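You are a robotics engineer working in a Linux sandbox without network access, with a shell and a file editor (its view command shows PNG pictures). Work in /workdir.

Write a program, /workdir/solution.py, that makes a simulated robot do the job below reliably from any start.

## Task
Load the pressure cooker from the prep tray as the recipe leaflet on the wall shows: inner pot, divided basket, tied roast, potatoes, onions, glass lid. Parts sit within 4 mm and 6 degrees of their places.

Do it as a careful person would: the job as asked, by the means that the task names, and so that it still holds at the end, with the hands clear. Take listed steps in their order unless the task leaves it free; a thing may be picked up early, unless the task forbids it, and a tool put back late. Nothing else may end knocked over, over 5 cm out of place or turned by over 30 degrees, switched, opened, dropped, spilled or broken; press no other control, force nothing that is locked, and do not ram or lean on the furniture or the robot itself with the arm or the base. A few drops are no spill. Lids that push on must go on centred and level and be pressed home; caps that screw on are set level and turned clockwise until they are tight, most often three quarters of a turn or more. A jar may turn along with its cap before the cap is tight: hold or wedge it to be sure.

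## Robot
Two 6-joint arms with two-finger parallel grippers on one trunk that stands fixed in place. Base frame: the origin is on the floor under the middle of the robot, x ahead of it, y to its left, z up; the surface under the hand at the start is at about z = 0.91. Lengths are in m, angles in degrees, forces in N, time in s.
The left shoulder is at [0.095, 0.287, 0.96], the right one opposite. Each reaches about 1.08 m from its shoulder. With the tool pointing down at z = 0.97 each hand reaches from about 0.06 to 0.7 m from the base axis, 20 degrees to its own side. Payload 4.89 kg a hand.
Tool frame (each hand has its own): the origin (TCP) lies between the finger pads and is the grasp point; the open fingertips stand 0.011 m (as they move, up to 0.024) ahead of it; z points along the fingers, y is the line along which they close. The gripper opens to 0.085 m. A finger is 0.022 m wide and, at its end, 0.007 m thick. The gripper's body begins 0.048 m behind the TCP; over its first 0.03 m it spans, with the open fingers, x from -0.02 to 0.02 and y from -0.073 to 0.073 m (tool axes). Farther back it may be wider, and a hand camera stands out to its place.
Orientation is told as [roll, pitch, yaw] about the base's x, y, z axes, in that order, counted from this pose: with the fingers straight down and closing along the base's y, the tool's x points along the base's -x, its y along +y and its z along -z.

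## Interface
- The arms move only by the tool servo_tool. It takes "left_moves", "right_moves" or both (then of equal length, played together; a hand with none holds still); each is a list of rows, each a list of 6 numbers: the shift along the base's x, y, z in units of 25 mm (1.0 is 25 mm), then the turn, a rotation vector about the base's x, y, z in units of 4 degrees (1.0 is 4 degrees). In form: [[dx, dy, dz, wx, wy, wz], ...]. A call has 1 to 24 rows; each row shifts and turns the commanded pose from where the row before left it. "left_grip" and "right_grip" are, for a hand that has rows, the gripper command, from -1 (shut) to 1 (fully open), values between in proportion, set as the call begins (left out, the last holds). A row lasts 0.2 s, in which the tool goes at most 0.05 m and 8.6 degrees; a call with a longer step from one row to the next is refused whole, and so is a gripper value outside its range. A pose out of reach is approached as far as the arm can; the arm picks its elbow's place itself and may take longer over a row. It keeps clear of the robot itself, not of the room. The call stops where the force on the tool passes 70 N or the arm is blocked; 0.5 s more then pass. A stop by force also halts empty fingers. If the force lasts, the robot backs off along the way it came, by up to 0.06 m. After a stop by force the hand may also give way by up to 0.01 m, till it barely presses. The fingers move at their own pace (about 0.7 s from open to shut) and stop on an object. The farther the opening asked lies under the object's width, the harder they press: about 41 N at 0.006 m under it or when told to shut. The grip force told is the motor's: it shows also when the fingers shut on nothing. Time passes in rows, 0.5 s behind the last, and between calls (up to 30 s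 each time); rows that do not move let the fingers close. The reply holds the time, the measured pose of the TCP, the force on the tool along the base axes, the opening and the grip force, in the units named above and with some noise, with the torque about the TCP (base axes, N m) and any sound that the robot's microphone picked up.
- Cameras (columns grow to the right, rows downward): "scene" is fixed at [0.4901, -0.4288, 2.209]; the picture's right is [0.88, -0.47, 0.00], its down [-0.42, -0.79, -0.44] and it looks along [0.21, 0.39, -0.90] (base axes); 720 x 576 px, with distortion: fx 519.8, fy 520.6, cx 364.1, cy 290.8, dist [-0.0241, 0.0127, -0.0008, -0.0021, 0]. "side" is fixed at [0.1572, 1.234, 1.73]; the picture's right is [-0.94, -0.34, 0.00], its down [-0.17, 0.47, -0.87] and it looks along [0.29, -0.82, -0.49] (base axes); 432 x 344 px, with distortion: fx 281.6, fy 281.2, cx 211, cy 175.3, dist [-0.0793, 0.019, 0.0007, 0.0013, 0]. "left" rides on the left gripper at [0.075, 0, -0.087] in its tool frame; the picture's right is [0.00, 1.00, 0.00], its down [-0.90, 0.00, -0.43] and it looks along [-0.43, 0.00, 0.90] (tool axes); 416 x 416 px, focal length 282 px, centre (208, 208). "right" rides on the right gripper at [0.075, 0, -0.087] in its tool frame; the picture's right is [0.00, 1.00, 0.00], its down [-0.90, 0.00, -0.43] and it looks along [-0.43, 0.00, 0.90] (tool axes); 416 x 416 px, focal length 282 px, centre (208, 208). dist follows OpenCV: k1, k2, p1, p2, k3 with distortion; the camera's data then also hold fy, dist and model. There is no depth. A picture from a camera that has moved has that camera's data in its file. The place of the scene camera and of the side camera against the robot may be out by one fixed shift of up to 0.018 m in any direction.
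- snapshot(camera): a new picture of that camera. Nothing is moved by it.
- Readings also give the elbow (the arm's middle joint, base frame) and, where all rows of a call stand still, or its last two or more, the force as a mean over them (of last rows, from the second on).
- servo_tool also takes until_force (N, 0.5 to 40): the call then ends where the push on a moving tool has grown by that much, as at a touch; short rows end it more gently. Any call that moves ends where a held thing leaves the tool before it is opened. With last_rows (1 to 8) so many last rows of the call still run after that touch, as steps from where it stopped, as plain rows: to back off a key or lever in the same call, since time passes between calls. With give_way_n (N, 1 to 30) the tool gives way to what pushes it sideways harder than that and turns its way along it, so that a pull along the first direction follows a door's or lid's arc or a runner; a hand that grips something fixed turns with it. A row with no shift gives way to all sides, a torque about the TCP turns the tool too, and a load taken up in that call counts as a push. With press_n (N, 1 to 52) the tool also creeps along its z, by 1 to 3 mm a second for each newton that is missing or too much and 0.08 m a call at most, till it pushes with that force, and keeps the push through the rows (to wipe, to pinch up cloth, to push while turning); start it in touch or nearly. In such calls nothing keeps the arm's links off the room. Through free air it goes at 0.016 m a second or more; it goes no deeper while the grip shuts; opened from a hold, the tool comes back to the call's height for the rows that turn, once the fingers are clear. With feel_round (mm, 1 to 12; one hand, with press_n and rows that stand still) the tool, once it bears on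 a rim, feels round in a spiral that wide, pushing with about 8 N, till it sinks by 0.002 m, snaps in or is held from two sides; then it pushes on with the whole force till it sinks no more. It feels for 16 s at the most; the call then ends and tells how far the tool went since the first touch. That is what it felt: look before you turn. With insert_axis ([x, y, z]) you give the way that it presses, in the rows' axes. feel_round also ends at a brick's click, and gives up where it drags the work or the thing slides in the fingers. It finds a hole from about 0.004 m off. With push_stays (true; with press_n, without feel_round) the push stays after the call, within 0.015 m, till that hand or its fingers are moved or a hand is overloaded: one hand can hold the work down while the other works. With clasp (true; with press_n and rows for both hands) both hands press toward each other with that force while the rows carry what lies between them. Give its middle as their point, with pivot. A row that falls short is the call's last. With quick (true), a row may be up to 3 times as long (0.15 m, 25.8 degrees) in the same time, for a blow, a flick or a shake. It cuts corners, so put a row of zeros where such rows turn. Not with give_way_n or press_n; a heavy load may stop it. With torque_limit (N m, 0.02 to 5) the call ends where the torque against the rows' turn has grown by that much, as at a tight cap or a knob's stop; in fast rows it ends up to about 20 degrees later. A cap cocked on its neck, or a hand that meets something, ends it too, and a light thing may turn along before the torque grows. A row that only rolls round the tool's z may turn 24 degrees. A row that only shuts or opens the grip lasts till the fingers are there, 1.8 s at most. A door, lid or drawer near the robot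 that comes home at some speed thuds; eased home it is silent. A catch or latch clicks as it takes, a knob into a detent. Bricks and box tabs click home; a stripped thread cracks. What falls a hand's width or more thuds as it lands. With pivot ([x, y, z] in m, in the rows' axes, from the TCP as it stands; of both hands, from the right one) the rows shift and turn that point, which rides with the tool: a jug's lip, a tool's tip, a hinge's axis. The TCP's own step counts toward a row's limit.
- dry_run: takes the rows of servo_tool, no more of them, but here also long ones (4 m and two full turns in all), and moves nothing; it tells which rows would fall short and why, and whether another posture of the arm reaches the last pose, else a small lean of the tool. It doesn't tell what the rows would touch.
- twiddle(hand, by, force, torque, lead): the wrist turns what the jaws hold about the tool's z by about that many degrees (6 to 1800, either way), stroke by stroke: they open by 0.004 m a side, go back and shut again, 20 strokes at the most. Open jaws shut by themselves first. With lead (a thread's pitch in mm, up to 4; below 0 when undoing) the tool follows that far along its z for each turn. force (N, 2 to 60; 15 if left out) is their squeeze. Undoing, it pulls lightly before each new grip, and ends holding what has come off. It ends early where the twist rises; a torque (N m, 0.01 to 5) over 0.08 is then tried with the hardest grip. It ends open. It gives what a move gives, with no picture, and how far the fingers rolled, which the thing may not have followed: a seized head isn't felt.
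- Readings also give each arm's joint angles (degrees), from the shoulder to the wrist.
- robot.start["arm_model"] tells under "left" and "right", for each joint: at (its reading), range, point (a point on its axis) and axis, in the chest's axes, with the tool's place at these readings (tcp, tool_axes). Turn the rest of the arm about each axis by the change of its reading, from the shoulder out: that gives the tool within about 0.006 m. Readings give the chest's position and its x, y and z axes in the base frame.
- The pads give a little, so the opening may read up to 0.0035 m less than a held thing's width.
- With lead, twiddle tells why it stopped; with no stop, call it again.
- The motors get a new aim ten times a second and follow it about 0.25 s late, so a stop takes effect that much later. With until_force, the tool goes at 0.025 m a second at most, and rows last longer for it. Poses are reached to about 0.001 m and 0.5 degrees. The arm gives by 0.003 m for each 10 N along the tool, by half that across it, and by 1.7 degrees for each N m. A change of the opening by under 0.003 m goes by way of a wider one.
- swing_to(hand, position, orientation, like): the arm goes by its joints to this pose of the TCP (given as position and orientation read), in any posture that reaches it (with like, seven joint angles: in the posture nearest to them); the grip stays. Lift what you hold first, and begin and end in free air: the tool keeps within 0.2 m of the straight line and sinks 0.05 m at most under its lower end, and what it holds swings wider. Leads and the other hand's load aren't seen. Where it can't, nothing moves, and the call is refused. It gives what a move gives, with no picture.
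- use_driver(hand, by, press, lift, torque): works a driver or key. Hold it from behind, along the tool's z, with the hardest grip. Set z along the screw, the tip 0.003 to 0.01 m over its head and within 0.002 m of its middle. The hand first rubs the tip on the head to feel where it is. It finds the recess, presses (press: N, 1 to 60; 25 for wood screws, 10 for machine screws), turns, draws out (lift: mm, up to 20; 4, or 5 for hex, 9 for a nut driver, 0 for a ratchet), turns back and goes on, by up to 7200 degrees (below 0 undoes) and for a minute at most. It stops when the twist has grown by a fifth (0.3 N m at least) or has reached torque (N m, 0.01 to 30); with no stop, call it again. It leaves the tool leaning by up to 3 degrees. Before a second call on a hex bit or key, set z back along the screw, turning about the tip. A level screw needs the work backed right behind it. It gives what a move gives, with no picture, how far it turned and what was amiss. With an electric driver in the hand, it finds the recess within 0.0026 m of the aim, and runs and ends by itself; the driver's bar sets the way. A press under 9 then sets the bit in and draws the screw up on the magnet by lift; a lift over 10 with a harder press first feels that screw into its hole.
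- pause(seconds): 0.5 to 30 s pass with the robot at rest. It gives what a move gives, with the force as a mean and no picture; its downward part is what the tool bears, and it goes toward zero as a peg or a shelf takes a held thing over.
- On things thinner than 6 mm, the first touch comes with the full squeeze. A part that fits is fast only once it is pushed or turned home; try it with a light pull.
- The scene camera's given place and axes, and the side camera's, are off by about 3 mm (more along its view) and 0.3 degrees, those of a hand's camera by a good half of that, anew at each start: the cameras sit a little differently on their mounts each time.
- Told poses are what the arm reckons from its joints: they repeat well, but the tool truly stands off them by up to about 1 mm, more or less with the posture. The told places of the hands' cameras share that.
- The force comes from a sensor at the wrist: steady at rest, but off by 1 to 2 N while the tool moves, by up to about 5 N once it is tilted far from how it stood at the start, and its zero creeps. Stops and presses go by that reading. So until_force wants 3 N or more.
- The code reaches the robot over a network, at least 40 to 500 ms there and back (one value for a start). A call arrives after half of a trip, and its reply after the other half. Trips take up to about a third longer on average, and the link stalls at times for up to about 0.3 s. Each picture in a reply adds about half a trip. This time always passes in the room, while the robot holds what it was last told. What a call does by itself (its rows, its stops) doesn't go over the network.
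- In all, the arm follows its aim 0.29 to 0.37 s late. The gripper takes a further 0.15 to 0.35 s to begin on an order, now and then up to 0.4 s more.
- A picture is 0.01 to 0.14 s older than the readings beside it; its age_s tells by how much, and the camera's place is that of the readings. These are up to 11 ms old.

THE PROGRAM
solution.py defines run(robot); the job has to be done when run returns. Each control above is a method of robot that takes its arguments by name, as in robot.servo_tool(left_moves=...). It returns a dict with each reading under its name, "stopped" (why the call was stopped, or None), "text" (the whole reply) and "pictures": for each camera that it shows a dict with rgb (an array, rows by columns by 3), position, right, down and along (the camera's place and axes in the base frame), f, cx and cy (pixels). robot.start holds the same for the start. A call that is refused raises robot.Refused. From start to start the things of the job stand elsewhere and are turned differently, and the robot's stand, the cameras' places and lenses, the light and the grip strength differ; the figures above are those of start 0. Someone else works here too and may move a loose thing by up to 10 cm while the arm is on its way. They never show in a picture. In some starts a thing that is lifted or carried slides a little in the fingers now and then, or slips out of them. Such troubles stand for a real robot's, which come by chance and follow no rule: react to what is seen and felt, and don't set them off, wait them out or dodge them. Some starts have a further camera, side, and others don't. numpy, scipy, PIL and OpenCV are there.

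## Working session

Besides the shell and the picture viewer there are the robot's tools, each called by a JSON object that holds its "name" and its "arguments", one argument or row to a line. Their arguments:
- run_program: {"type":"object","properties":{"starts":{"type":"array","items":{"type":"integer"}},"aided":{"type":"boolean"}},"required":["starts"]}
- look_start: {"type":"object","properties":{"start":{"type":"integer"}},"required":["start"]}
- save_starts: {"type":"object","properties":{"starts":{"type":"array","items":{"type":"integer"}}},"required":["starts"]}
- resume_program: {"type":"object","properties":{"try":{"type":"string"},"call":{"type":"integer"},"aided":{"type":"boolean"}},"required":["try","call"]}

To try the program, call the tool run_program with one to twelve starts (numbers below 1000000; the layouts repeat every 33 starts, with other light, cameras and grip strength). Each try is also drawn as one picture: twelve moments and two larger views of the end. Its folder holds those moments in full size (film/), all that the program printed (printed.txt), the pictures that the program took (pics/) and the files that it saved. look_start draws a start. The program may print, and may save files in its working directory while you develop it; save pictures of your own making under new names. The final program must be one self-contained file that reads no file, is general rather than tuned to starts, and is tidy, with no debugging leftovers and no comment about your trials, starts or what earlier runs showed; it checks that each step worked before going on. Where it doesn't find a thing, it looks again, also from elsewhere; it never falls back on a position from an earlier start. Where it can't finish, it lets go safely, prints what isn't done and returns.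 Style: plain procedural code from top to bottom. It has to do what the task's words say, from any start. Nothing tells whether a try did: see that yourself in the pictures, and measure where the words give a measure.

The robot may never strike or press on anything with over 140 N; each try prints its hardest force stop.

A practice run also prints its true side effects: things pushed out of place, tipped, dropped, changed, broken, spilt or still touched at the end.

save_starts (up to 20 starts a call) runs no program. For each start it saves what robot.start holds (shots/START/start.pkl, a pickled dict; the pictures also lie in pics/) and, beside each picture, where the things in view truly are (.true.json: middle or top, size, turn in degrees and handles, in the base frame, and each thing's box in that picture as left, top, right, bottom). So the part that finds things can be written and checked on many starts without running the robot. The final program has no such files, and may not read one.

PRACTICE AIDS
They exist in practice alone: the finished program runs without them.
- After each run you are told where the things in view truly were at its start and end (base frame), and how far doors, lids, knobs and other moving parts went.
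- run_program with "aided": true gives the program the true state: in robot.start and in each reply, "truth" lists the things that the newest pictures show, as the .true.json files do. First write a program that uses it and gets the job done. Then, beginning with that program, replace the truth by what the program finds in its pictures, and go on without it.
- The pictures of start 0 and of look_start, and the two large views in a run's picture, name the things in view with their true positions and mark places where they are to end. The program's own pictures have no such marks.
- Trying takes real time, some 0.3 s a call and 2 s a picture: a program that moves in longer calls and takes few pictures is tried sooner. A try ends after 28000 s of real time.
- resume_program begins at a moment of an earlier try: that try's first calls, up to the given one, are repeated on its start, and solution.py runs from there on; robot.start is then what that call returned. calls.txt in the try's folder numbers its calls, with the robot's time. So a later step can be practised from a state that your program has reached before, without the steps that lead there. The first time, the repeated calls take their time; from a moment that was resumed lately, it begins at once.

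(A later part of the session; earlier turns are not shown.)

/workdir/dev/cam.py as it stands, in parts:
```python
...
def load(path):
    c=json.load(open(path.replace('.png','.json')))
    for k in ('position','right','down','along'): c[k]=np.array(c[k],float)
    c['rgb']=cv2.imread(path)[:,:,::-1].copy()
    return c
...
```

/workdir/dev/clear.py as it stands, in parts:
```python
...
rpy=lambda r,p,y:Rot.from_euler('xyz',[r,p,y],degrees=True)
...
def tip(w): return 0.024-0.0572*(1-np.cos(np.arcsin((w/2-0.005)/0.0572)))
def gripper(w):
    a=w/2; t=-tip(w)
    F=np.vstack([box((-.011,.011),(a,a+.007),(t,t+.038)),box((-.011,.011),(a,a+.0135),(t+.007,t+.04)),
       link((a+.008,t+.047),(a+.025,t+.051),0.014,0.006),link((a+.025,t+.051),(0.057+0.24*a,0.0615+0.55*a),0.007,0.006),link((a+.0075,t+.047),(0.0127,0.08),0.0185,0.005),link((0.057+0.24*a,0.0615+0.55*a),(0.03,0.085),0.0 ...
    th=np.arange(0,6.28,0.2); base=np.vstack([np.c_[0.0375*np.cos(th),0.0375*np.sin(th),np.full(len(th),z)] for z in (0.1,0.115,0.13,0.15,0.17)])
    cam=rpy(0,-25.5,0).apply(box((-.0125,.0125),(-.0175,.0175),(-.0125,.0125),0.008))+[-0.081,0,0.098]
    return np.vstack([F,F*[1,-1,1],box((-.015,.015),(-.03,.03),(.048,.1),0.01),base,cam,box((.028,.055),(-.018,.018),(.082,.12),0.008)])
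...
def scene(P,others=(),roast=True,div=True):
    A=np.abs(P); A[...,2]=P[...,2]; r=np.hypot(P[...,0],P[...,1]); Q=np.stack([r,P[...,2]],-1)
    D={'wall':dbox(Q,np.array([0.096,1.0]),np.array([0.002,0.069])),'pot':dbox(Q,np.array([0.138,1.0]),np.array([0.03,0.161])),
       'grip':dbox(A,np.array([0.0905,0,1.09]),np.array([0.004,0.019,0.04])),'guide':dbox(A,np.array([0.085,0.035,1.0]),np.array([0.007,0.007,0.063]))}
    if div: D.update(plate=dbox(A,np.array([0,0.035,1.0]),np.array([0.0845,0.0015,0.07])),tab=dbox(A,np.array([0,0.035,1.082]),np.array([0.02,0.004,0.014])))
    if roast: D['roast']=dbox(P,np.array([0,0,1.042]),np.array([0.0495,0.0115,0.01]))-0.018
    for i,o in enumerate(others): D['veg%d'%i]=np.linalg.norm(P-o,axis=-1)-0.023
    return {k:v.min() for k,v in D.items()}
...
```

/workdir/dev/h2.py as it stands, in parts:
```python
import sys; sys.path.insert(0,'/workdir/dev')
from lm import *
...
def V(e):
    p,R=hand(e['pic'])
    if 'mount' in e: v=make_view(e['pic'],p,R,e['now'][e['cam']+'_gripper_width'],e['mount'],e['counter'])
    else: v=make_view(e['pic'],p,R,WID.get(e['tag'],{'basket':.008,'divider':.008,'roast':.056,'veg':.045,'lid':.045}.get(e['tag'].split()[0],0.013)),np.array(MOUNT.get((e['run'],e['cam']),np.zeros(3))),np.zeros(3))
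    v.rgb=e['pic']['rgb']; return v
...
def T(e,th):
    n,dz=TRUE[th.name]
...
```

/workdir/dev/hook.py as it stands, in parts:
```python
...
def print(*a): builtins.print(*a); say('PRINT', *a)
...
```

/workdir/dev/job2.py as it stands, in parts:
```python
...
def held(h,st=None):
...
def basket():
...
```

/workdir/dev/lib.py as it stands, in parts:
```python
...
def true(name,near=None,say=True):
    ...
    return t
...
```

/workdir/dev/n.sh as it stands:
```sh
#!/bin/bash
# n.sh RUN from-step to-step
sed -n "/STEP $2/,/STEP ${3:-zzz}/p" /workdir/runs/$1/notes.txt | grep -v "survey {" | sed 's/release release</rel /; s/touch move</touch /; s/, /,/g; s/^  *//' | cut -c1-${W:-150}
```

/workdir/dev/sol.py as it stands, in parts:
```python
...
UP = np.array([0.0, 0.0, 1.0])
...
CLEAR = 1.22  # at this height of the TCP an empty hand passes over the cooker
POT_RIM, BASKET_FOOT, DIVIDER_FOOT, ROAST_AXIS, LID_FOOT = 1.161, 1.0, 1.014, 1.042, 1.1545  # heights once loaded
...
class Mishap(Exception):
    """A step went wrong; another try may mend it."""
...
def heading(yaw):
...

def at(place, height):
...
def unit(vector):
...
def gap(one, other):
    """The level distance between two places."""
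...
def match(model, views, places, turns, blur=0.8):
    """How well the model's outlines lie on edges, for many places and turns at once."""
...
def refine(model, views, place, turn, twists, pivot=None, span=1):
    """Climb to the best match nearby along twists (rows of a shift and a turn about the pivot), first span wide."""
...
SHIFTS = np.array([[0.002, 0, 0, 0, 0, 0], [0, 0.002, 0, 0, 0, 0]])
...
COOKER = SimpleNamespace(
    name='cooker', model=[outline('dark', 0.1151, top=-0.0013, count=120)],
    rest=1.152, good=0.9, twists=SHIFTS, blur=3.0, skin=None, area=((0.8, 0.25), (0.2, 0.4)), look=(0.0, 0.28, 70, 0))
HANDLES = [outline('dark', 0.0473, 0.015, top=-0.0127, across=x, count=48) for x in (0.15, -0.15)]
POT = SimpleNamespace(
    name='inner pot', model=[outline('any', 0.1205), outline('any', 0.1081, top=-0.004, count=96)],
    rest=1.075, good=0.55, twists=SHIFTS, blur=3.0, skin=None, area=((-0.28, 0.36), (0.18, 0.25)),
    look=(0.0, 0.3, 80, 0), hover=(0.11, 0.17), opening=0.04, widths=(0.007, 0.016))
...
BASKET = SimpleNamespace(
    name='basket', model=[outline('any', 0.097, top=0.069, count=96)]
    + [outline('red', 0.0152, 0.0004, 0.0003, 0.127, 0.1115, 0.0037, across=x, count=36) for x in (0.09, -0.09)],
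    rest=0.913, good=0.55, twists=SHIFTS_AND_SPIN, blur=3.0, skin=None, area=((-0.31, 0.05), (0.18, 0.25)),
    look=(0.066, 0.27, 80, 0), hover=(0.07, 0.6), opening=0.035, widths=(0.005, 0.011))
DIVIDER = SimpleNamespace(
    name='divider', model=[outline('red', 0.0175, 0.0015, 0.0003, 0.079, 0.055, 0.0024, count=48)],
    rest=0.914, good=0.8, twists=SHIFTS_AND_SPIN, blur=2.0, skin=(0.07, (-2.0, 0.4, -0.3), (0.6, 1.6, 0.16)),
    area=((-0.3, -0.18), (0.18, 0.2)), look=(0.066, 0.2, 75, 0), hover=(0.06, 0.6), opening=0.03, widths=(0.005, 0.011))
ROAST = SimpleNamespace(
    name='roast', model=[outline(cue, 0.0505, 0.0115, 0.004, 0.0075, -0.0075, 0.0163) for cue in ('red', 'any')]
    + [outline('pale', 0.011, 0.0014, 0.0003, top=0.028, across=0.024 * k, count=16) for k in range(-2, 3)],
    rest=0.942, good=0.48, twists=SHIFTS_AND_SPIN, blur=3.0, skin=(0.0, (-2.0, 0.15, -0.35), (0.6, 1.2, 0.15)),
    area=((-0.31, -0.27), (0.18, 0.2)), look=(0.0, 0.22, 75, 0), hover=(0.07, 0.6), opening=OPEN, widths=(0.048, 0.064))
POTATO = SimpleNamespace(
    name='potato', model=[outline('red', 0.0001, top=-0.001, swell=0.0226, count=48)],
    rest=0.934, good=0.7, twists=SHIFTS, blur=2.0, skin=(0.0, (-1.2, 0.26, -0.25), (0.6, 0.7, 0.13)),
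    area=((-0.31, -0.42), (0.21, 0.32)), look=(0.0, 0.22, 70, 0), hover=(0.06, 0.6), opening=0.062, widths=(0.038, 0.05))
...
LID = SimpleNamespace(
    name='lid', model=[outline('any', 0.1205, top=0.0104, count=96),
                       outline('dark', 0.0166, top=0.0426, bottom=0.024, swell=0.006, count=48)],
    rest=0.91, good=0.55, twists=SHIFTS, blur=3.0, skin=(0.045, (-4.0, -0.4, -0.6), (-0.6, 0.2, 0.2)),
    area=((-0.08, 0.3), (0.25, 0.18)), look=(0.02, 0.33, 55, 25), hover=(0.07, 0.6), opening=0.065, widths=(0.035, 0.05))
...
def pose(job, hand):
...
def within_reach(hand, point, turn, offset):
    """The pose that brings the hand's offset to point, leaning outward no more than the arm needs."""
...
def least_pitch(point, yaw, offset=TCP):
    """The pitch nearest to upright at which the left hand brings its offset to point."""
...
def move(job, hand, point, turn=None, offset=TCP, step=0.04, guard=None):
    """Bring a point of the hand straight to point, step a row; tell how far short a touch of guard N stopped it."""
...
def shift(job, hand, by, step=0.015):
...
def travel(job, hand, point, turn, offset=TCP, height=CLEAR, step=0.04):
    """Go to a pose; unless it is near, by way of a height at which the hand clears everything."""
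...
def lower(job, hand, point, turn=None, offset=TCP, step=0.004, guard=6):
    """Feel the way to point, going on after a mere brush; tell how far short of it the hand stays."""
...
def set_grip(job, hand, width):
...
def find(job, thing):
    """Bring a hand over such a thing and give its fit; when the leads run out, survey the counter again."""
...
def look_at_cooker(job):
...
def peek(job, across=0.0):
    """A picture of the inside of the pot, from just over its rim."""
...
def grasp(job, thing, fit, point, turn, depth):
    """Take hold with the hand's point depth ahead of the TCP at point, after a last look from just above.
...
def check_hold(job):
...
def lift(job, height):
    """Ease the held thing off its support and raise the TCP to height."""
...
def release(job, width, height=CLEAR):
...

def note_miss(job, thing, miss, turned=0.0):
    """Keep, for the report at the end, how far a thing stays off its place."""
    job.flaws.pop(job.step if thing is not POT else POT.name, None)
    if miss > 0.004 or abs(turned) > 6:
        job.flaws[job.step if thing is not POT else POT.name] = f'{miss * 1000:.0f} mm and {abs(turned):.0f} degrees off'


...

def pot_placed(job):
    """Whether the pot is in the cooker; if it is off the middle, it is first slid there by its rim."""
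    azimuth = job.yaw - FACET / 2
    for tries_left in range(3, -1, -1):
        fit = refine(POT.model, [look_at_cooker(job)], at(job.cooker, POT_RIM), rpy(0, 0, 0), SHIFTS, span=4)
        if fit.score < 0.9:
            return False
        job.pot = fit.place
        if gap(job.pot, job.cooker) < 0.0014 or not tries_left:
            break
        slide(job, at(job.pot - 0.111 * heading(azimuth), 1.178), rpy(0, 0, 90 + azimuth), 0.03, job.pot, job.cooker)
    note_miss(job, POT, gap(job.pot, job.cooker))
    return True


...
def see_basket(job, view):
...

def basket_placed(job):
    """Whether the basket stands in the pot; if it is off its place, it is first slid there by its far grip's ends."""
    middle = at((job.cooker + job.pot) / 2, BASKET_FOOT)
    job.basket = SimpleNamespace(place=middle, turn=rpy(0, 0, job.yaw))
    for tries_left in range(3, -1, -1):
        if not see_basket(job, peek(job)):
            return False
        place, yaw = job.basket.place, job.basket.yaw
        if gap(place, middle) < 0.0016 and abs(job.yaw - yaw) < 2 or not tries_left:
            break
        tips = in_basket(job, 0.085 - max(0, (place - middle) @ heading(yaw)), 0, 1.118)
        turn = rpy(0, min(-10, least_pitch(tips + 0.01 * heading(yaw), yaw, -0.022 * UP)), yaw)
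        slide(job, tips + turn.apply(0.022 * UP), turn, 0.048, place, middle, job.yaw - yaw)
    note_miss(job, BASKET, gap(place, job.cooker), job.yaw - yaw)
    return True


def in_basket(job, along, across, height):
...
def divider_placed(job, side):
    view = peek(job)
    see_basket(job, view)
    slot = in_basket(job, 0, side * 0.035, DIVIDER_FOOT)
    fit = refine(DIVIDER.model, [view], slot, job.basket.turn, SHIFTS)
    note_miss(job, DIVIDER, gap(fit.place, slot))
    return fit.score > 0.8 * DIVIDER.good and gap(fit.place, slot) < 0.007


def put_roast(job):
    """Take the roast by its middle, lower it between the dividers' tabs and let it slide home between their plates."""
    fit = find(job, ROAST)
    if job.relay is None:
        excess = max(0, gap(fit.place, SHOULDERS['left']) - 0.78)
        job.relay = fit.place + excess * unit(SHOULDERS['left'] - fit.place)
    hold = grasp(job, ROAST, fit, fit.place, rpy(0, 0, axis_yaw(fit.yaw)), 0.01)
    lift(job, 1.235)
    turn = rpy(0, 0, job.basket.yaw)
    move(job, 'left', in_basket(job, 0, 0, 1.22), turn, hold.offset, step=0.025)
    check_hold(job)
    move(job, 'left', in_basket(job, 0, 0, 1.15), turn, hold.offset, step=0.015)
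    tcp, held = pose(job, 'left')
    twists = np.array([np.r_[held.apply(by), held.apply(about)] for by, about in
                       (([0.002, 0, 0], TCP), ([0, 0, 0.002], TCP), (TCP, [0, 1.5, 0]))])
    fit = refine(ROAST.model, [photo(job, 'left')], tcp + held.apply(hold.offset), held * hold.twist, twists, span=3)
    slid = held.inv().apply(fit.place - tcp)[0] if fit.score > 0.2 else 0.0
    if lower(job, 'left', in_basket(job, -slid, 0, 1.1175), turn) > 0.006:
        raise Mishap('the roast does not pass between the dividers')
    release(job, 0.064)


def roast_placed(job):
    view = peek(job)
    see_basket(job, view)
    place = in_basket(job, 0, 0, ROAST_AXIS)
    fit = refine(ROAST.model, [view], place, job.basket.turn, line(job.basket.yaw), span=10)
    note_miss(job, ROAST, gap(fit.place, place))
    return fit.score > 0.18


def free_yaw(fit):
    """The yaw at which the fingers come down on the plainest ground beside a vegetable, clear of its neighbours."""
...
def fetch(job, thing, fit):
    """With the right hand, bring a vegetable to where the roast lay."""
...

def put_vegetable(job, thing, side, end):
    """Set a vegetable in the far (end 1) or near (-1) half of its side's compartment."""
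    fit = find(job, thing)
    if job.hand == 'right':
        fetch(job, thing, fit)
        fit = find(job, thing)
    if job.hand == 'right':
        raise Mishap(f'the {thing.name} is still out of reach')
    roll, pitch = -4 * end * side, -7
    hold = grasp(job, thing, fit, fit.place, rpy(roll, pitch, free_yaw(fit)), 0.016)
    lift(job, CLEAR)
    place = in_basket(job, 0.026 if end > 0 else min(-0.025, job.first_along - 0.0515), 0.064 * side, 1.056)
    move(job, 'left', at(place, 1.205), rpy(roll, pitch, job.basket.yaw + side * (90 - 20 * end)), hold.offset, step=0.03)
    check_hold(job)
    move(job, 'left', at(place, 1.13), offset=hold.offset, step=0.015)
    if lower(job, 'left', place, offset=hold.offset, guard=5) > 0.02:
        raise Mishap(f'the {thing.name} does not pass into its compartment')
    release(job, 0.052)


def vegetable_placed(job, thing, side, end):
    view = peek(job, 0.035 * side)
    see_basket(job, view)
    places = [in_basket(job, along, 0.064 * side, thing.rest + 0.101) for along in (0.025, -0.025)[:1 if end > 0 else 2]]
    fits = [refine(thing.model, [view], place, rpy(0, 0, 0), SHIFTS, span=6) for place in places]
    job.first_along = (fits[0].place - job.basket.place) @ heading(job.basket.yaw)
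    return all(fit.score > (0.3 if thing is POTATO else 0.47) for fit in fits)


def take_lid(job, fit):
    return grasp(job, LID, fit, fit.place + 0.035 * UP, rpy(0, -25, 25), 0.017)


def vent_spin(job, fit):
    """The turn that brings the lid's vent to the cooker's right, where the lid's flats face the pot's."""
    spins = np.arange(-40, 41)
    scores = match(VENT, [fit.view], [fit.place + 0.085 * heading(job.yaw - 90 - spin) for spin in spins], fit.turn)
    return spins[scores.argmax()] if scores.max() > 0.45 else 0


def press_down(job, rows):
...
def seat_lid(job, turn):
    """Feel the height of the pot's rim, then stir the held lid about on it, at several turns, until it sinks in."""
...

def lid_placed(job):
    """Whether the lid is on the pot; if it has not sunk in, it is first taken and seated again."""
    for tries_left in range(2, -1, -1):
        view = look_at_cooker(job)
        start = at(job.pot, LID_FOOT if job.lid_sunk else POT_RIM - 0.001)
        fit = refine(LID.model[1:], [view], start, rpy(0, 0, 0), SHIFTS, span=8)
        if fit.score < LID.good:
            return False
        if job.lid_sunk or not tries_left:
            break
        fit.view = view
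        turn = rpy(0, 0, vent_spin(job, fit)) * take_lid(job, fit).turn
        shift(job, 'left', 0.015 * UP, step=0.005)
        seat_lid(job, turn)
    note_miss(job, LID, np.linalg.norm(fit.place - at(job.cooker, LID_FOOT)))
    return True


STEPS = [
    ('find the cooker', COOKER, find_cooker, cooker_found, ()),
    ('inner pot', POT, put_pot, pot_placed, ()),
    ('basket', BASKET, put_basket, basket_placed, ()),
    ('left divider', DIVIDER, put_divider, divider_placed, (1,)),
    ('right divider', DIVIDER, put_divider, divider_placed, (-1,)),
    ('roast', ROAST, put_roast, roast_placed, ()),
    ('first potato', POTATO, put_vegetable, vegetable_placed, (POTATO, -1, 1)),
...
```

```bash
cd /workdir && for s in 0 3 21 23 24 8; do echo "== $s"; grep "close left cooker" runs/025_start$s/notes.txt | tail -1 | cut -c1-70; W=140 dev/n.sh 025_start$s 'lid' | grep -v "close\|STEP\|PRINT\|shut"; done
```

```text
== 0
   #15 close left cooker score 1.23 err [-0.7,-2.2,0.0] TRUE [0.0,0.0,
#264 pot_placed<put_lid inner pot score 1.10 err [-1.4,-1.8,-0.0] TRUE [-2.0,0.0,1078.0] y-92 t0
#271 rel slide<pot_placed t718 p[-109.7,18.7,1178.6] o[-0.5,0.2,79.1] F[-2.3,1.4,-3.0] w0.0136 g41 
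#277 pot_placed<put_lid inner pot score 1.14 err [-1.4,-1.8,-0.0] TRUE [1.0,-1.0,1078.0] y-92 t0
vent -1
#283 grasp<take_lid<put_lid lid score 0.88 last 0.77 err [-0.3,-2.8,-0.5] TRUE [-11.0,296.0,935.0] y-90 t0
#293 touch lower<seat_lid t774 p[-11.0,3.5,1212.2] o[0.0,-24.9,23.6] F[1.4,0.4,-4.0] w0.0448 g41 
#294 touch lower<seat_lid t775 p[-10.9,3.5,1212.2] o[0.1,-24.9,23.6] F[1.2,0.4,-3.8] w0.0448 g40 
press 8 t782 p[-7.3,-5.6,1208.4] o[-0.8,-25.9,24.5] F[0.5,1.8,4.3] w0.0448 g40 
press 48 t794 p[-7.4,-6.3,1205.8] o[-0.3,-25.4,24.4] F[0.4,-1.5,2.0] w0.0448 g40 
#299 rel seat_lid<put_lid t794 p[-7.4,-6.3,1205.8] o[-0.3,-25.4,24.4] F[0.4,-1.5,2.0] w0.0448 g40 
#305 lid_placed lid score 1.18 err [-2.5,-1.4,0.0] TRUE [1.0,-2.0,1179.0] y-91 t0
== 3
   #16 close left cooker score 1.66 err [0.5,-0.9,0.0] TRUE [0.0,0.0,1
#409 pot_placed<put_lid inner pot score 1.32 err [-0.5,-0.7,-0.0] TRUE [5.0,-2.0,1078.0] y-92 t0
#416 rel slide<pot_placed t977 p[-109.3,20.4,1178.6] o[-0.1,0.1,79.1] F[3.8,-1.7,-5.7] w0.0136 g29 
#422 pot_placed<put_lid inner pot score 1.36 err [0.1,-1.1,-0.0] TRUE [1.0,0.0,1078.0] y-92 t0
vent -1
#428 grasp<take_lid<put_lid lid score 1.06 last 1.09 err [1.8,0.0,-0.5] TRUE [-11.0,296.0,935.0] y-90 t0
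#438 touch lower<seat_lid t1027 p[-9.5,5.7,1212.7] o[0.3,-25.1,23.6] F[0.5,-0.6,-2.6] w0.0448 g28 
#439 touch lower<seat_lid t1028 p[-9.3,5.6,1212.6] o[0.3,-25.1,23.6] F[0.6,-1.0,-2.4] w0.0448 g28 
press 8 t1034 p[-4.7,-2.9,1210.0] o[-0.1,-24.9,24.2] F[3.6,0.9,2.9] w0.0448 g28 
press 48 t1045 p[-6.8,-4.2,1206.2] o[-0.1,-25.4,23.7] F[-1.5,-1.0,2.7] w0.0448 g29 
#444 rel seat_lid<put_lid t1045 p[-6.8,-4.2,1206.2] o[-0.1,-25.4,23.7] F[-1.5,-1.0,2.7] w0.0448 g29 
#450 lid_placed lid score 1.26 err [-0.0,-0.7,0.0] TRUE [-2.0,-2.0,1179.0] y-92 t0
== 21
   #16 close left cooker score 1.33 err [0.0,1.3,0.0] TRUE [0.0,0.0,10
#332 pot_placed<put_lid inner pot score 1.20 err [0.0,1.2,-0.0] TRUE [0.0,1.0,1078.0] y-93 t0
vent -2
#338 grasp<take_lid<put_lid lid score 1.02 last 0.91 err [-0.7,1.1,-0.5] TRUE [-11.0,296.0,935.0] y-90 t0
#348 touch lower<seat_lid t825 p[-10.6,8.2,1212.3] o[0.1,-25.0,22.7] F[-0.7,-1.5,-0.1] w0.0448 g39 
#349 touch lower<seat_lid t826 p[-10.5,8.3,1212.3] o[0.1,-25.0,22.7] F[-0.6,-0.9,-2.8] w0.0448 g39 
press 8 t832 p[-6.6,-0.9,1208.6] o[-0.9,-25.4,23.5] F[0.7,1.5,2.8] w0.0448 g39 
press 48 t843 p[-8.1,-1.8,1205.7] o[0.0,-25.3,23.2] F[-2.5,-2.1,3.5] w0.0448 g39 
#354 rel seat_lid<put_lid t843 p[-8.1,-1.8,1205.7] o[0.0,-25.3,23.2] F[-2.5,-2.1,3.5] w0.0448 g39 
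#360 lid_placed lid score 1.31 err [0.0,1.4,0.0] TRUE [-2.0,0.0,1179.0] y-92 t0
== 23
   #16 close left cooker score 1.70 err [-0.5,0.7,0.0] TRUE [0.0,0.0,1
#275 pot_placed<put_lid inner pot score 1.33 err [0.1,0.3,-0.0] TRUE [-3.0,0.0,1078.0] y178 t0
#282 rel slide<pot_placed t665 p[-109.1,21.8,1178.8] o[-0.2,0.0,78.9] F[-2.9,0.1,-4.3] w0.0136 g44 
#288 pot_placed<put_lid inner pot score 1.30 err [-0.3,0.8,-0.0] TRUE [1.0,-1.0,1078.0] y178 t0
#295 rel slide<pot_placed t691 p[-109.2,21.7,1178.6] o[0.0,0.0,79.0] F[2.4,-2.4,-5.6] w0.0136 g44 
#301 pot_placed<put_lid inner pot score 1.31 err [0.0,0.4,-0.0] TRUE [1.0,0.0,1078.0] y178 t0
#308 rel slide<pot_placed t717 p[-108.8,21.9,1177.9] o[-0.5,-0.1,78.9] F[1.9,-1.9,-7.2] w0.0136 g44 
#314 pot_placed<put_lid inner pot score 1.30 err [-0.5,0.4,-0.0] TRUE [2.0,0.0,1078.0] y178 t0
vent -1
#320 grasp<take_lid<put_lid lid score 0.98 last 1.03 err [0.9,1.1,-0.5] TRUE [-11.0,296.0,935.0] y-90 t0
#330 touch lower<seat_lid t765 p[-9.3,6.6,1212.5] o[0.2,-24.9,24.1] F[-3.9,-0.5,-0.8] w0.0448 g44 
#331 touch lower<seat_lid t767 p[-9.1,6.7,1212.5] o[0.2,-25.0,24.1] F[-4.5,-0.6,0.2] w0.0448 g43 
press 8 t772 p[-5.4,-2.8,1209.2] o[0.2,-24.8,23.5] F[-1.5,-0.7,5.0] w0.0448 g43 
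press 48 t784 p[-6.1,-3.1,1206.0] o[0.0,-25.3,23.5] F[-4.7,-2.9,2.0] w0.0448 g43 
#336 rel seat_lid<put_lid t784 p[-6.1,-3.1,1206.0] o[0.0,-25.3,23.5] F[-4.7,-2.9,2.0] w0.0448 g43 
#342 lid_placed lid score 1.29 err [-0.6,1.0,0.0] TRUE [1.0,-1.0,1179.0] y-92 t0
== 24
   #16 close left cooker score 1.76 err [-0.7,-1.3,0.0] TRUE [0.0,0.0,
#368 pot_placed<put_lid inner pot score 1.40 err [-0.7,-1.3,-0.0] TRUE [-2.0,-1.0,1078.0] y178 t0
#375 rel slide<pot_placed t937 p[-110.3,19.6,1179.7] o[-0.2,0.1,78.8] F[-2.5,-0.6,-4.2] w0.0137 g42 
#381 pot_placed<put_lid inner pot score 1.38 err [-0.3,-1.9,-0.0] TRUE [-1.0,0.0,1078.0] y178 t0
vent -1
#387 grasp<take_lid<put_lid lid score 1.00 last 1.06 err [1.5,-0.8,-0.5] TRUE [-11.0,296.0,935.0] y-90 t0
#397 touch lower<seat_lid t989 p[-12.9,3.9,1212.7] o[0.1,-25.1,23.7] F[-0.1,-0.9,-2.2] w0.0449 g42 
#398 touch lower<seat_lid t990 p[-12.6,4.2,1212.7] o[0.1,-25.1,23.7] F[-0.2,-1.4,-2.6] w0.0449 g42 
press 8 t997 p[-7.9,-4.2,1209.7] o[0.0,-25.1,24.2] F[4.2,-1.0,1.8] w0.0449 g41 
press 48 t1008 p[-9.1,-5.3,1206.2] o[0.0,-25.1,23.7] F[-0.4,-2.0,4.3] w0.0449 g41 
#403 rel seat_lid<put_lid t1008 p[-9.1,-5.3,1206.2] o[0.0,-25.1,23.7] F[-0.4,-2.0,4.3] w0.0449 g41 
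#409 lid_placed lid score 1.26 err [-0.4,-0.9,0.0] TRUE [-3.0,-2.0,1179.0] y-92 t0
== 8
   #16 close left cooker score 0.95 err [0.0,-0.3,0.0] TRUE [0.0,0.0,1
#337 pot_placed<put_lid inner pot score 0.91 err [0.3,-0.4,-0.0] TRUE [0.0,-1.0,1078.0] y-94 t0
vent -3
#343 grasp<take_lid<put_lid lid score 0.83 last 0.72 err [-1.0,-0.5,-0.5] TRUE [-11.0,296.0,935.0] y-90 t0
#353 touch lower<seat_lid t774 p[-10.4,4.6,1215.2] o[0.0,-25.1,22.0] F[-0.1,-0.4,-3.2] w0.0449 g23 
#354 touch lower<seat_lid t775 p[-10.2,4.7,1215.2] o[0.0,-25.1,21.9] F[-0.1,-0.4,-3.0] w0.0449 g22 
press 8 t780 p[-7.4,-4.0,1208.8] o[-0.1,-25.2,22.0] F[0.9,0.1,4.1] w0.0449 g22 
#357 rel seat_lid<put_lid t780 p[-7.4,-4.0,1208.8] o[-0.1,-25.2,22.0] F[0.9,0.1,4.1] w0.0449 g22 
#363 lid_placed lid score 1.19 err [-1.1,-0.3,0.0] TRUE [0.0,-1.0,1179.0] y-94 t0
```

```bash
cd /workdir && cat > dev/clear4.py <<'E'
import numpy as np, sys
sys.path.insert(0,'dev')
from clear import *
from scipy.optimize import minimize
GG={}
def margin(x,cases,full=False):
    yaw,pit,roll,dx=x; R=rpy(roll,pit,yaw); out=[]
    for c,h,ws,others in cases:
        if ws not in GG: GG[ws]=np.vstack([gripper(w) for w in ws])
        W=R.apply(GG[ws]+[dx/1000,0,tip(ws[0])])+np.array(c)/1000+[0,0,1.035+h/1000]
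        d=scene(W,[np.array([*o,1035])/1000 for o in others])
        out.append({k:float(round(v*1000,1)) for k,v in d.items() if v<0.004} if full else min(d.values()))
    return out if full else min(out)-0.001*max(0,abs(dx)-5)
HW=(0.045,0.0495); PW=(0.040,0.0455); N=[(-25.5,64)]
if __name__=='__main__':
  for name,cases in (('first 0',[((25.5,64,0),0,HW,[])]),('first 3',[((25.5,64,0),3,HW,[])]),
    ('pinch first',[((a,l,0),7,PW,[]) for a,l in ((20,65),(30,62),(25,61),(25,67))]),
    ('second 28 +8',[((28,63,0),8,HW,N)]),('second 30 +6',[((30,62.5,0),6,HW,N)]),('second 30 +10',[((30,62.5,0),10,HW,N)]),('second 26 +12',[((26,64,0),12,HW,N)]),
    ('pinch second',[((a,l,0),8,PW,N) for a,l in ((26,64),(32,62),(29,65),(29,61))]),
    ('pinch second 10',[((a,l,0),10,PW,N) for a,l in ((26,64),(32,62),(29,65),(29,61))])):
    best=None
    for x0 in ([75,-12,-8,2],[66,-12,4,4],[85,-14,-12,0],[60,-10,8,3]):
        r=minimize(lambda x:-margin(x,cases),x0,method='Nelder-Mead',options=dict(initial_simplex=np.array(x0)+np.vstack([np.zeros(4),np.diag([5,3,4,3])]),maxfev=220))
        if best is None or r.fun<best.fun: best=r
    print(name,best.x.round(1),margin(best.x,cases,True),flush=True)
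E
time python3 dev/clear4.py
```

```text
first 0 [ 75.2 -13.1  -8.    2.8] [{'wall': 3.1, 'pot': 3.1, 'plate': 3.1, 'tab': 3.1}]
first 3 [ 74.5 -15.8 -12.1   4.5] [{'wall': 3.8, 'pot': 3.8, 'plate': 3.8, 'tab': 3.8}]
pinch first [ 73.3 -15.7  -8.7   5. ] [{'wall': 3.5, 'pot': 4.0, 'tab': 2.1}, {'wall': 2.1, 'plate': 3.0, 'tab': 3.0}, {'plate': 2.0, 'tab': 2.0}, {'wall': 2.0, 'pot': 2.0}]
second 28 +8 [ 67.1 -12.7   2.9   5. ] [{'wall': 1.7, 'pot': 0.3, 'grip': 0.3, 'plate': 0.3, 'veg0': 0.3}]
second 30 +6 [ 67.1 -12.7   1.8   5. ] [{'wall': 0.7, 'pot': -0.1, 'grip': -0.1, 'plate': -0.1, 'veg0': -0.1}]
second 30 +10 [ 67.5 -12.7  -0.9   5. ] [{'wall': 1.0, 'pot': 1.1, 'plate': 1.0, 'veg0': 1.1}]
second 26 +12 [ 66.3 -13.1   2.7   5. ] [{'wall': 2.5, 'pot': 1.7, 'grip': 4.0, 'plate': 1.7, 'veg0': 1.7}]
pinch second [ 65.8 -12.6   0.    5. ] [{'wall': 2.4, 'pot': 1.1, 'plate': 1.6, 'veg0': -0.6}, {'wall': 1.3, 'pot': 0.3, 'grip': 3.0, 'plate': -0.4, 'veg0': 3.4}, {'wall': 1.4, 'pot': -0.6, 'plate': 2.6, 'veg0': 1.9}, {'pot': 2.8, 'grip': 3.9, 'plate': -0.6, 'veg0': 0.8}]
pinch second 10 [ 68.1 -13.4   0.6   5. ] [{'wall': 3.4, 'pot': 2.8, 'plate': 2.6, 'veg0': 0.3}, {'wall': 0.3, 'pot': 1.1, 'grip': 0.8, 'plate': 1.0}, {'wall': 0.5, 'pot': 0.3, 'grip': 3.9, 'plate': 3.5, 'veg0': 2.6}, {'wall': 3.2, 'pot': 3.6, 'grip': 3.3, 'plate': 0.3, 'veg0': 1.8}]
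real	0m25.252s
user	0m22.518s
sys	0m2.714s
```

```bash
cd /workdir && cat > /tmp/ed.py <<'E'
import sys
def edit(pairs, path='/workdir/dev/sol.py'):
    s=open(path).read()
    for a,b in pairs:
        assert s.count(a)==1,(s.count(a),a)
        s=s.replace(a,b)
    open(path,'w').write(s)
def redef(name,new,path='/workdir/dev/sol.py'):
    s=open(path).read(); i=s.index('\ndef %s('%name)+1; j=s.find('\n\n\n',i); j=len(s) if j<0 else j
    open(path,'w').write(s[:i]+new.strip('\n')+(s[j:] or '\n'))
E
cp /tmp/ed.py dev/ed.py; python3 - <<'E'
import sys; sys.path.insert(0,'/workdir/dev')
from ed import *
redef('note_miss','''
def note_miss(job, name, miss, turned=0.0):
    """Keep, for the report at the end, how far a thing stays off its place."""
    job.flaws.pop(name, None)
    if miss > 0.004 or abs(turned) > 6:
        job.flaws[name] = f'{miss * 1000:.0f} mm and {abs(turned):.0f} degrees off'
''')
redef('slide','''
def slide(job, tcp, turn, widths, place, goal, spin=0.0):
    """Pinch a thing that stands in the cooker, ease its weight, and shift its middle from place to goal with a spin.

    The widths are the fingers' as they come and go, and the one that they are to shut to.
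    """
    offset = turn.inv().apply(at(place, tcp[2]) - tcp)
    travel(job, 'left', at(tcp, 1.2), turn)
    set_grip(job, 'left', widths[0])
    if lower(job, 'left', tcp, step=0.005, guard=6) < 0.003:
        set_grip(job, 'left', widths[1])
        move(job, 'left', at(place, tcp[2] + 0.0017), turn, offset)
        move(job, 'left', at(goal, tcp[2] + 0.0017), rpy(0, 0, spin) * turn, offset, step=0.002)
        move(job, 'left', at(goal, tcp[2]), offset=offset)
    release(job, widths[0])
''')
redef('basket_placed','''
def basket_placed(job, slack=0.0017):
    """Whether the basket stands in the pot; if it is off its place, it is first slid there by its far grip's ends."""
    pot_placed(job, slack)
    middle = at((job.cooker + job.pot) / 2, BASKET_FOOT)
    job.basket = SimpleNamespace(place=middle, turn=rpy(0, 0, job.yaw))
    for tries_left in range(3, -1, -1):
        if not see_basket(job, peek(job)):
            return False
        place, yaw = job.basket.place, job.basket.yaw
        if gap(place, middle) < slack and abs(job.yaw - yaw) < 1200 * slack or not tries_left:
            break
        tips = in_basket(job, 0.085 - max(0, (place - middle) @ heading(yaw)), 0, 1.118)
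        turn = rpy(0, min(-10, least_pitch(tips + 0.01 * heading(yaw), yaw, -0.022 * UP)), yaw)
        slide(job, tips + turn.apply(0.022 * UP), turn, (0.048, 0), place, middle, job.yaw - yaw)
    note_miss(job, BASKET.name, gap(place, job.cooker), job.yaw - yaw)
    return True
''')
redef('put_vegetable','''
def vegetable_place(job, thing, side, end):
    """The place in the far (end 1) or near (-1) half of a side's compartment."""
    return in_basket(job, 0.0257 * end, 0.0638 * side, thing.rest + 0.101)


def vegetable_turn(job, side, end, alone):
    """The hand's roll, pitch and yaw that fit between the walls there, with or without a neighbour."""
    roll, pitch, skew = (9, -14, 15) if alone else (0, -13, 23)
    return -roll * end * side, pitch, job.basket.yaw + side * (90 - skew * end)


def put_vegetable(job, thing, side, end):
    """Lower a vegetable to its place, the far one first; the near one only as deep as the far one lets the fingers."""
    fit = find(job, thing)
    if job.hand == 'right':
        fetch(job, thing, fit)
        fit = find(job, thing)
    if job.hand == 'right':
        raise Mishap(f'the {thing.name} is still out of reach')
    roll, pitch, yaw = vegetable_turn(job, side, end, end > 0)
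    turn = rpy(roll, pitch, free_yaw(fit))
    hold = grasp(job, thing, fit, fit.place + turn.apply([0.004, 0, 0]), turn, 0.018)
    lift(job, CLEAR)
    place = vegetable_place(job, thing, side, end) + (0.003 if end > 0 else 0.014) * UP
    move(job, 'left', at(place, 1.205), rpy(roll, pitch, yaw), hold.offset, step=0.03)
    check_hold(job)
    move(job, 'left', at(place, 1.12), offset=hold.offset, step=0.015)
    if lower(job, 'left', place, offset=hold.offset, guard=5) > 0.025:
        raise Mishap(f'the {thing.name} does not pass into its compartment')
    release(job, 0.0495)
''')
redef('vegetable_placed','''
def vegetable_placed(job, thing, side, end):
    """Whether the compartment holds what it should by now; what is off its place is first slid there by its top."""
    ends = (1,) if end > 0 else (1, -1)
    for tries_left in range(3, -1, -1):
        view = peek(job, 0.035 * side)
        see_basket(job, view)
        places = {end: vegetable_place(job, thing, side, end) for end in ends}
        fits = {end: refine(thing.model, [view], places[end], rpy(0, 0, 0), SHIFTS, span=6) for end in ends}
        if any(fit.score < (0.3 if thing is POTATO else 0.47) for fit in fits.values()):
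            return False
        miss, end = max((gap(fits[end].place, places[end]), end) for end in ends)
        if miss < 0.0023 or not tries_left:
            break
        turn = rpy(*vegetable_turn(job, side, end, len(ends) == 1))
        tcp = fits[end].place + (0.007 if len(ends) == 1 else 0.0095) * UP + turn.apply([0.005, 0, 0.0215])
        slide(job, tcp, turn, (0.0455, 0.0365), fits[end].place, places[end])
    note_miss(job, thing.name, miss)
    return True
''')
redef('lid_placed','''
def lid_placed(job):
    """Whether the lid is on the pot; it is first seated again if it has not sunk in, and drawn to the middle."""
    for tries_left in range(3, -1, -1):
        view = look_at_cooker(job)
        start = at(job.pot, LID_FOOT if job.lid_sunk else POT_RIM - 0.001)
        fit = refine(LID.model[1:], [view], start, rpy(0, 0, 0), SHIFTS, span=8)
        if fit.score < LID.good:
            return False
        middle = at(job.cooker, LID_FOOT)
        if job.lid_sunk and gap(fit.place, middle) < 0.0019 or not tries_left:
            break
        fit.view = view
        hold = take_lid(job, fit)
        if job.lid_sunk:
            tcp, by = pose(job, 'left')[0], middle - fit.place
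            move(job, 'left', tcp + by + 0.0015 * unit(by), step=0.001)
            move(job, 'left', tcp + by, step=0.001)
            release(job, LID.opening, 1.3)
        else:
            shift(job, 'left', 0.015 * UP, step=0.005)
            seat_lid(job, rpy(0, 0, vent_spin(job, fit)) * hold.turn)
    note_miss(job, LID.name, np.linalg.norm(fit.place - middle))
    return True
''')
edit([("def pot_placed(job):","def pot_placed(job, slack=0.0015):"),
("gap(job.pot, job.cooker) < 0.0014 or","gap(job.pot, job.cooker) < slack or"),
("""        slide(job, at(job.pot - 0.111 * heading(azimuth), 1.178), rpy(0, 0, 90 + azimuth), 0.03, job.pot, job.cooker)
    note_miss(job, POT, gap""","""        tcp = at(job.pot - 0.1118 * heading(azimuth), 1.178)
        slide(job, tcp, rpy(0, 0, 90 + azimuth), (0.03, 0), job.pot, job.cooker)
    note_miss(job, POT.name, gap"""),
("note_miss(job, DIVIDER, gap(fit.place, slot))","note_miss(job, job.step, gap(fit.place, slot))"),
("note_miss(job, ROAST, gap(fit.place, place))","note_miss(job, ROAST.name, gap(fit.place, place))"),
("""between their plates.\"\"\"
    fit = find(job, ROAST)""","""between their plates.\"\"\"
    if gap(job.basket.place, job.cooker) > 0.0028:
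        basket_placed(job)
    fit = find(job, ROAST)"""),
("slid = held.inv().apply(fit.place - tcp)[0] if fit.score > 0.2 else 0.0","slid = held.inv().apply(fit.place - tcp)[0] - 0.0016 if fit.score > 0.2 else 0.0"),
("""    pot_placed(job)
    fit = find(job, LID)""","""    basket_placed(job, 0.0026)
    fit = find(job, LID)"""),
])
E
python3 -c "
import sys; sys.path.insert(0,'/workdir/dev')
import numpy as np, sol as S, glob, pickle
from types import SimpleNamespace as N
C=set()
for f in glob.glob('/workdir/shots/*/pics/*.true.json'):
    import json
    for x in json.load(open(f))['things']:
        if x['name']=='glass lid': C.add((round(x['centre'][0]+0.011,3),round(x['centre'][1]-0.296,2)))
for cx,cy in sorted(C):
    out=[]; job=N(basket=N(place=np.array([cx,cy,1.0]),yaw=-2))
    for side in (1,-1):
        for end,alone in ((1,True),(-1,False),(1,False)):
            turn=S.rpy(*S.vegetable_turn(job,side,end,alone)); p=S.vegetable_place(job,S.POTATO,side,end)
            for z in (1.045,1.09):
                t,l=S.within_reach('left',S.at(p,z),turn,np.array([-0.005,0,-0.0215]))
                out.append(round(np.degrees((l*turn.inv()).magnitude())))
            out.append('|')
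    if any(o not in ('|',0) for o in out): print(cx,cy,*out)
print(len(C))
"; cat dev/sol.py dev/hook.py > solution.py
```

```text
0.866 0.26 0 0 | 0 0 | 0 0 | 0 0 | 0 1 | 0 1 |
17
```

```bash
cd /workdir && cat dev/h2.py | head -40; ls runs/*/log.pkl | wc -l
```

```text
import sys; sys.path.insert(0,'/workdir/dev')
from lm import *
from st import hand
import sol; from sol import *
import os
np.set_printoptions(precision=1,suppress=True,linewidth=200)
MOUNT=pickle.load(open('/workdir/dev/mounts.pkl','rb'))
WID={'survey':.085,'panel':.085,'cooker':.085,'pot':.085,'pot pre':.04,'pot placed':.085,'basket':.085,'basket pre':.035,'basket placed':.085,'divider':.085,'divider pre':.03,'divider placed':.085,'roast':.085,'roast pre':.085,'roast placed':.085,'veg':.085,'veg pre':.062,'veg placed':.085,'lid':.085,'lid pre':.065,'lid placed':.085}
def V(e):
    p,R=hand(e['pic'])
    if 'mount' in e: v=make_view(e['pic'],p,R,e['now'][e['cam']+'_gripper_width'],e['mount'],e['counter'])
    else: v=make_view(e['pic'],p,R,WID.get(e['tag'],{'basket':.008,'divider':.008,'roast':.056,'veg':.045,'lid':.045}.get(e['tag'].split()[0],0.013)),np.array(MOUNT.get((e['run'],e['cam']),np.zeros(3))),np.zeros(3))
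    v.rgb=e['pic']['rgb']; return v
TRUE = {'cooker': ('pressure cooker', .121), 'inner pot': ('inner pot', .083), 'basket': ('roasting basket', -.065), 'divider': ('basket divider', -.041),
        'roast': ('tied roast', 0), 'potato': ('red potato', 0), 'onion': ('white onion', 0), 'lid': ('glass lid', -.0245)}
def T(e,th):
    n,dz=TRUE[th.name]
    return [SimpleNamespace(place=np.array(x['centre'])+dz*UP,yaw=axis_yaw(x['yaw']+(0 if th is ROAST else 90)),turn=rpy(0,0,axis_yaw(x['yaw']+(0 if th is ROAST else 90))),tilt=x['tilt'],raw=x) for x in e['truth'] if x['name']==n]
def draw(v,model,place,turn,sc=2,crop=None,g=0.7,im=None):
    if im is None: im=cv2.resize((255*(v.rgb/255.)**g*(0.6+0.4*v.free[...,None])).astype(np.uint8),None,fx=sc,fy=sc,interpolation=cv2.INTER_CUBIC)
    A=[]
    for part in model:
        u,n=trace(part,v,place[None],turn.as_matrix()[None]); A.append(u[0])
        for q in u[0]: cv2.circle(im,(int((q[0]+.5)*sc*4),int((q[1]+.5)*sc*4)),4,(0,255,0),-1,shift=2)
    if crop:
        A=np.vstack(A); c=np.clip(((A.max(0)+A.min(0))/2*sc).astype(int),crop//2,416*sc-crop//2); im=im[c[1]-crop//2:c[1]+crop//2,c[0]-crop//2:c[0]+crop//2]
    return im
46
```

```bash
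cd /workdir && cat > dev/t20.py <<'E'
import sys; sys.path.insert(0,'/workdir/dev')
from h2 import *
import glob
rows=[]
for d in sorted(glob.glob('/workdir/runs/*/log.pkl')):
    L=pickle.load(open(d,'rb')); c=None; o=[]
    if not L or 'mount' not in L[0]: continue
    ck=[e for e in L if 'find_cooker' in e['tag'] and 'survey' not in e['tag']]
    pp=[e for e in L if 'pot_placed' in e['tag']]
    if not ck or not pp: continue
    v0=V(ck[-1]); c=T(ck[-1],COOKER)[0].place
    f0=refine(COOKER.model,[v0],c,rpy(0,0,0),SHIFTS)
    n=refine(POT.model,[v0],at(c,POT_RIM),rpy(0,0,0),SHIFTS,span=4)
    ps=[]
    for e in (pp[0],pp[-1]):
        v=V(e); f=refine(POT.model,[v],at(c,POT_RIM),rpy(0,0,0),SHIFTS,span=4)
        ps.append((round(f.score,2),[round(match([m],[v],f.place,f.turn)[0],2) for m in POT.model],round(match(COOKER.model,[v],f0.place,f0.turn)[0],2)))
    print(d.split('/')[-2],'cooker %.2f'%f0.score,'empty %.2f'%n.score,[round(match([m],[v0],n.place,n.turn)[0],2) for m in POT.model],'off %.1f'%(gap(n.place,c)*1000),*ps)
E
python3 dev/t20.py 2>&1 | sed 's/np.float64//g; s/[()]//g'
```

```text
015_start0 cooker 1.24 empty 0.56 [0.38, 0.69] off 8.3 1.14, [1.16, 1.13], -0.0 1.1, [1.08, 1.12], 0.19
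015_start21 cooker 1.37 empty 0.57 [0.35, 0.72] off 7.7 1.16, [1.22, 1.12], -0.06 1.13, [1.19, 1.08], 0.05
015_start3 cooker 1.64 empty 0.52 [0.37, 0.63] off 8.3 1.35, [1.4, 1.31], 0.08 1.35, [1.29, 1.4], 0.1
015_start6 cooker 1.42 empty 0.57 [0.36, 0.73] off 7.1 1.24, [1.35, 1.16], 0.12 1.18, [1.2, 1.16], 0.02
016_start0 cooker 1.24 empty 0.57 [0.4, 0.69] off 8.1 1.14, [1.2, 1.1], -0.13 1.14, [1.2, 1.1], -0.13
016_start21 cooker 1.30 empty 0.57 [0.36, 0.73] off 7.8 1.2, [1.41, 1.05], 0.38 1.19, [1.37, 1.06], 0.37
016_start3 cooker 1.64 empty 0.52 [0.39, 0.62] off 8.5 1.37, [1.44, 1.32], 0.03 1.34, [1.39, 1.31], 0.36
016_start6 cooker 1.50 empty 0.56 [0.36, 0.71] off 7.4 1.26, [1.35, 1.2], 0.14 1.29, [1.36, 1.25], 0.37
025_start0 cooker 1.23 empty 0.56 [0.4, 0.68] off 8.2 1.1, [1.09, 1.1], 0.26 1.14, [1.25, 1.06], -0.01
025_start1 cooker 1.53 empty 0.61 [0.45, 0.72] off 3.5 1.38, [1.37, 1.39], -0.04 1.38, [1.43, 1.35], 0.16
025_start21 cooker 1.33 empty 0.57 [0.36, 0.73] off 7.9 1.24, [1.44, 1.1], 0.42 1.2, [1.36, 1.08], 0.31
025_start23 cooker 1.70 empty 0.57 [0.35, 0.73] off 7.9 1.36, [1.21, 1.46], 0.08 1.3, [1.29, 1.31], 0.49
025_start24 cooker 1.76 empty 0.55 [0.34, 0.7] off 7.1 1.41, [1.44, 1.39], 0.0 1.39, [1.39, 1.38], 0.34
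025_start3 cooker 1.66 empty 0.52 [0.38, 0.63] off 8.0 1.41, [1.49, 1.36], 0.54 1.36, [1.45, 1.3], 0.45
025_start6 cooker 1.45 empty 0.56 [0.35, 0.72] off 6.8 1.23, [1.29, 1.18], 0.14 1.24, [1.29, 1.2], 0.2
025_start8 cooker 0.95 empty 0.66 [0.39, 0.84] off 7.4 0.93, [1.01, 0.87], 0.28 0.91, [0.93, 0.9], 0.16
```

```bash
cd /workdir && python3 - <<'E'
import sys; sys.path.insert(0,'/workdir/dev')
from ed import *
edit([("""        fit = refine(POT.model, [look_at_cooker(job)], at(job.cooker, POT_RIM), rpy(0, 0, 0), SHIFTS, span=4)
        if fit.score < 0.9:
""","""        view = look_at_cooker(job)
        fit = refine(POT.model, [view], at(job.cooker, POT_RIM), rpy(0, 0, 0), SHIFTS, span=4)
        if match(POT.model[:1], [view], fit.place, fit.turn)[0] < 0.66:
"""),("rest=1.152, good=0.9,","rest=1.152, good=0.7,")])
E
cat dev/sol.py dev/hook.py > solution.py; python3 -c "import solution"
```

```text
(no output)
```

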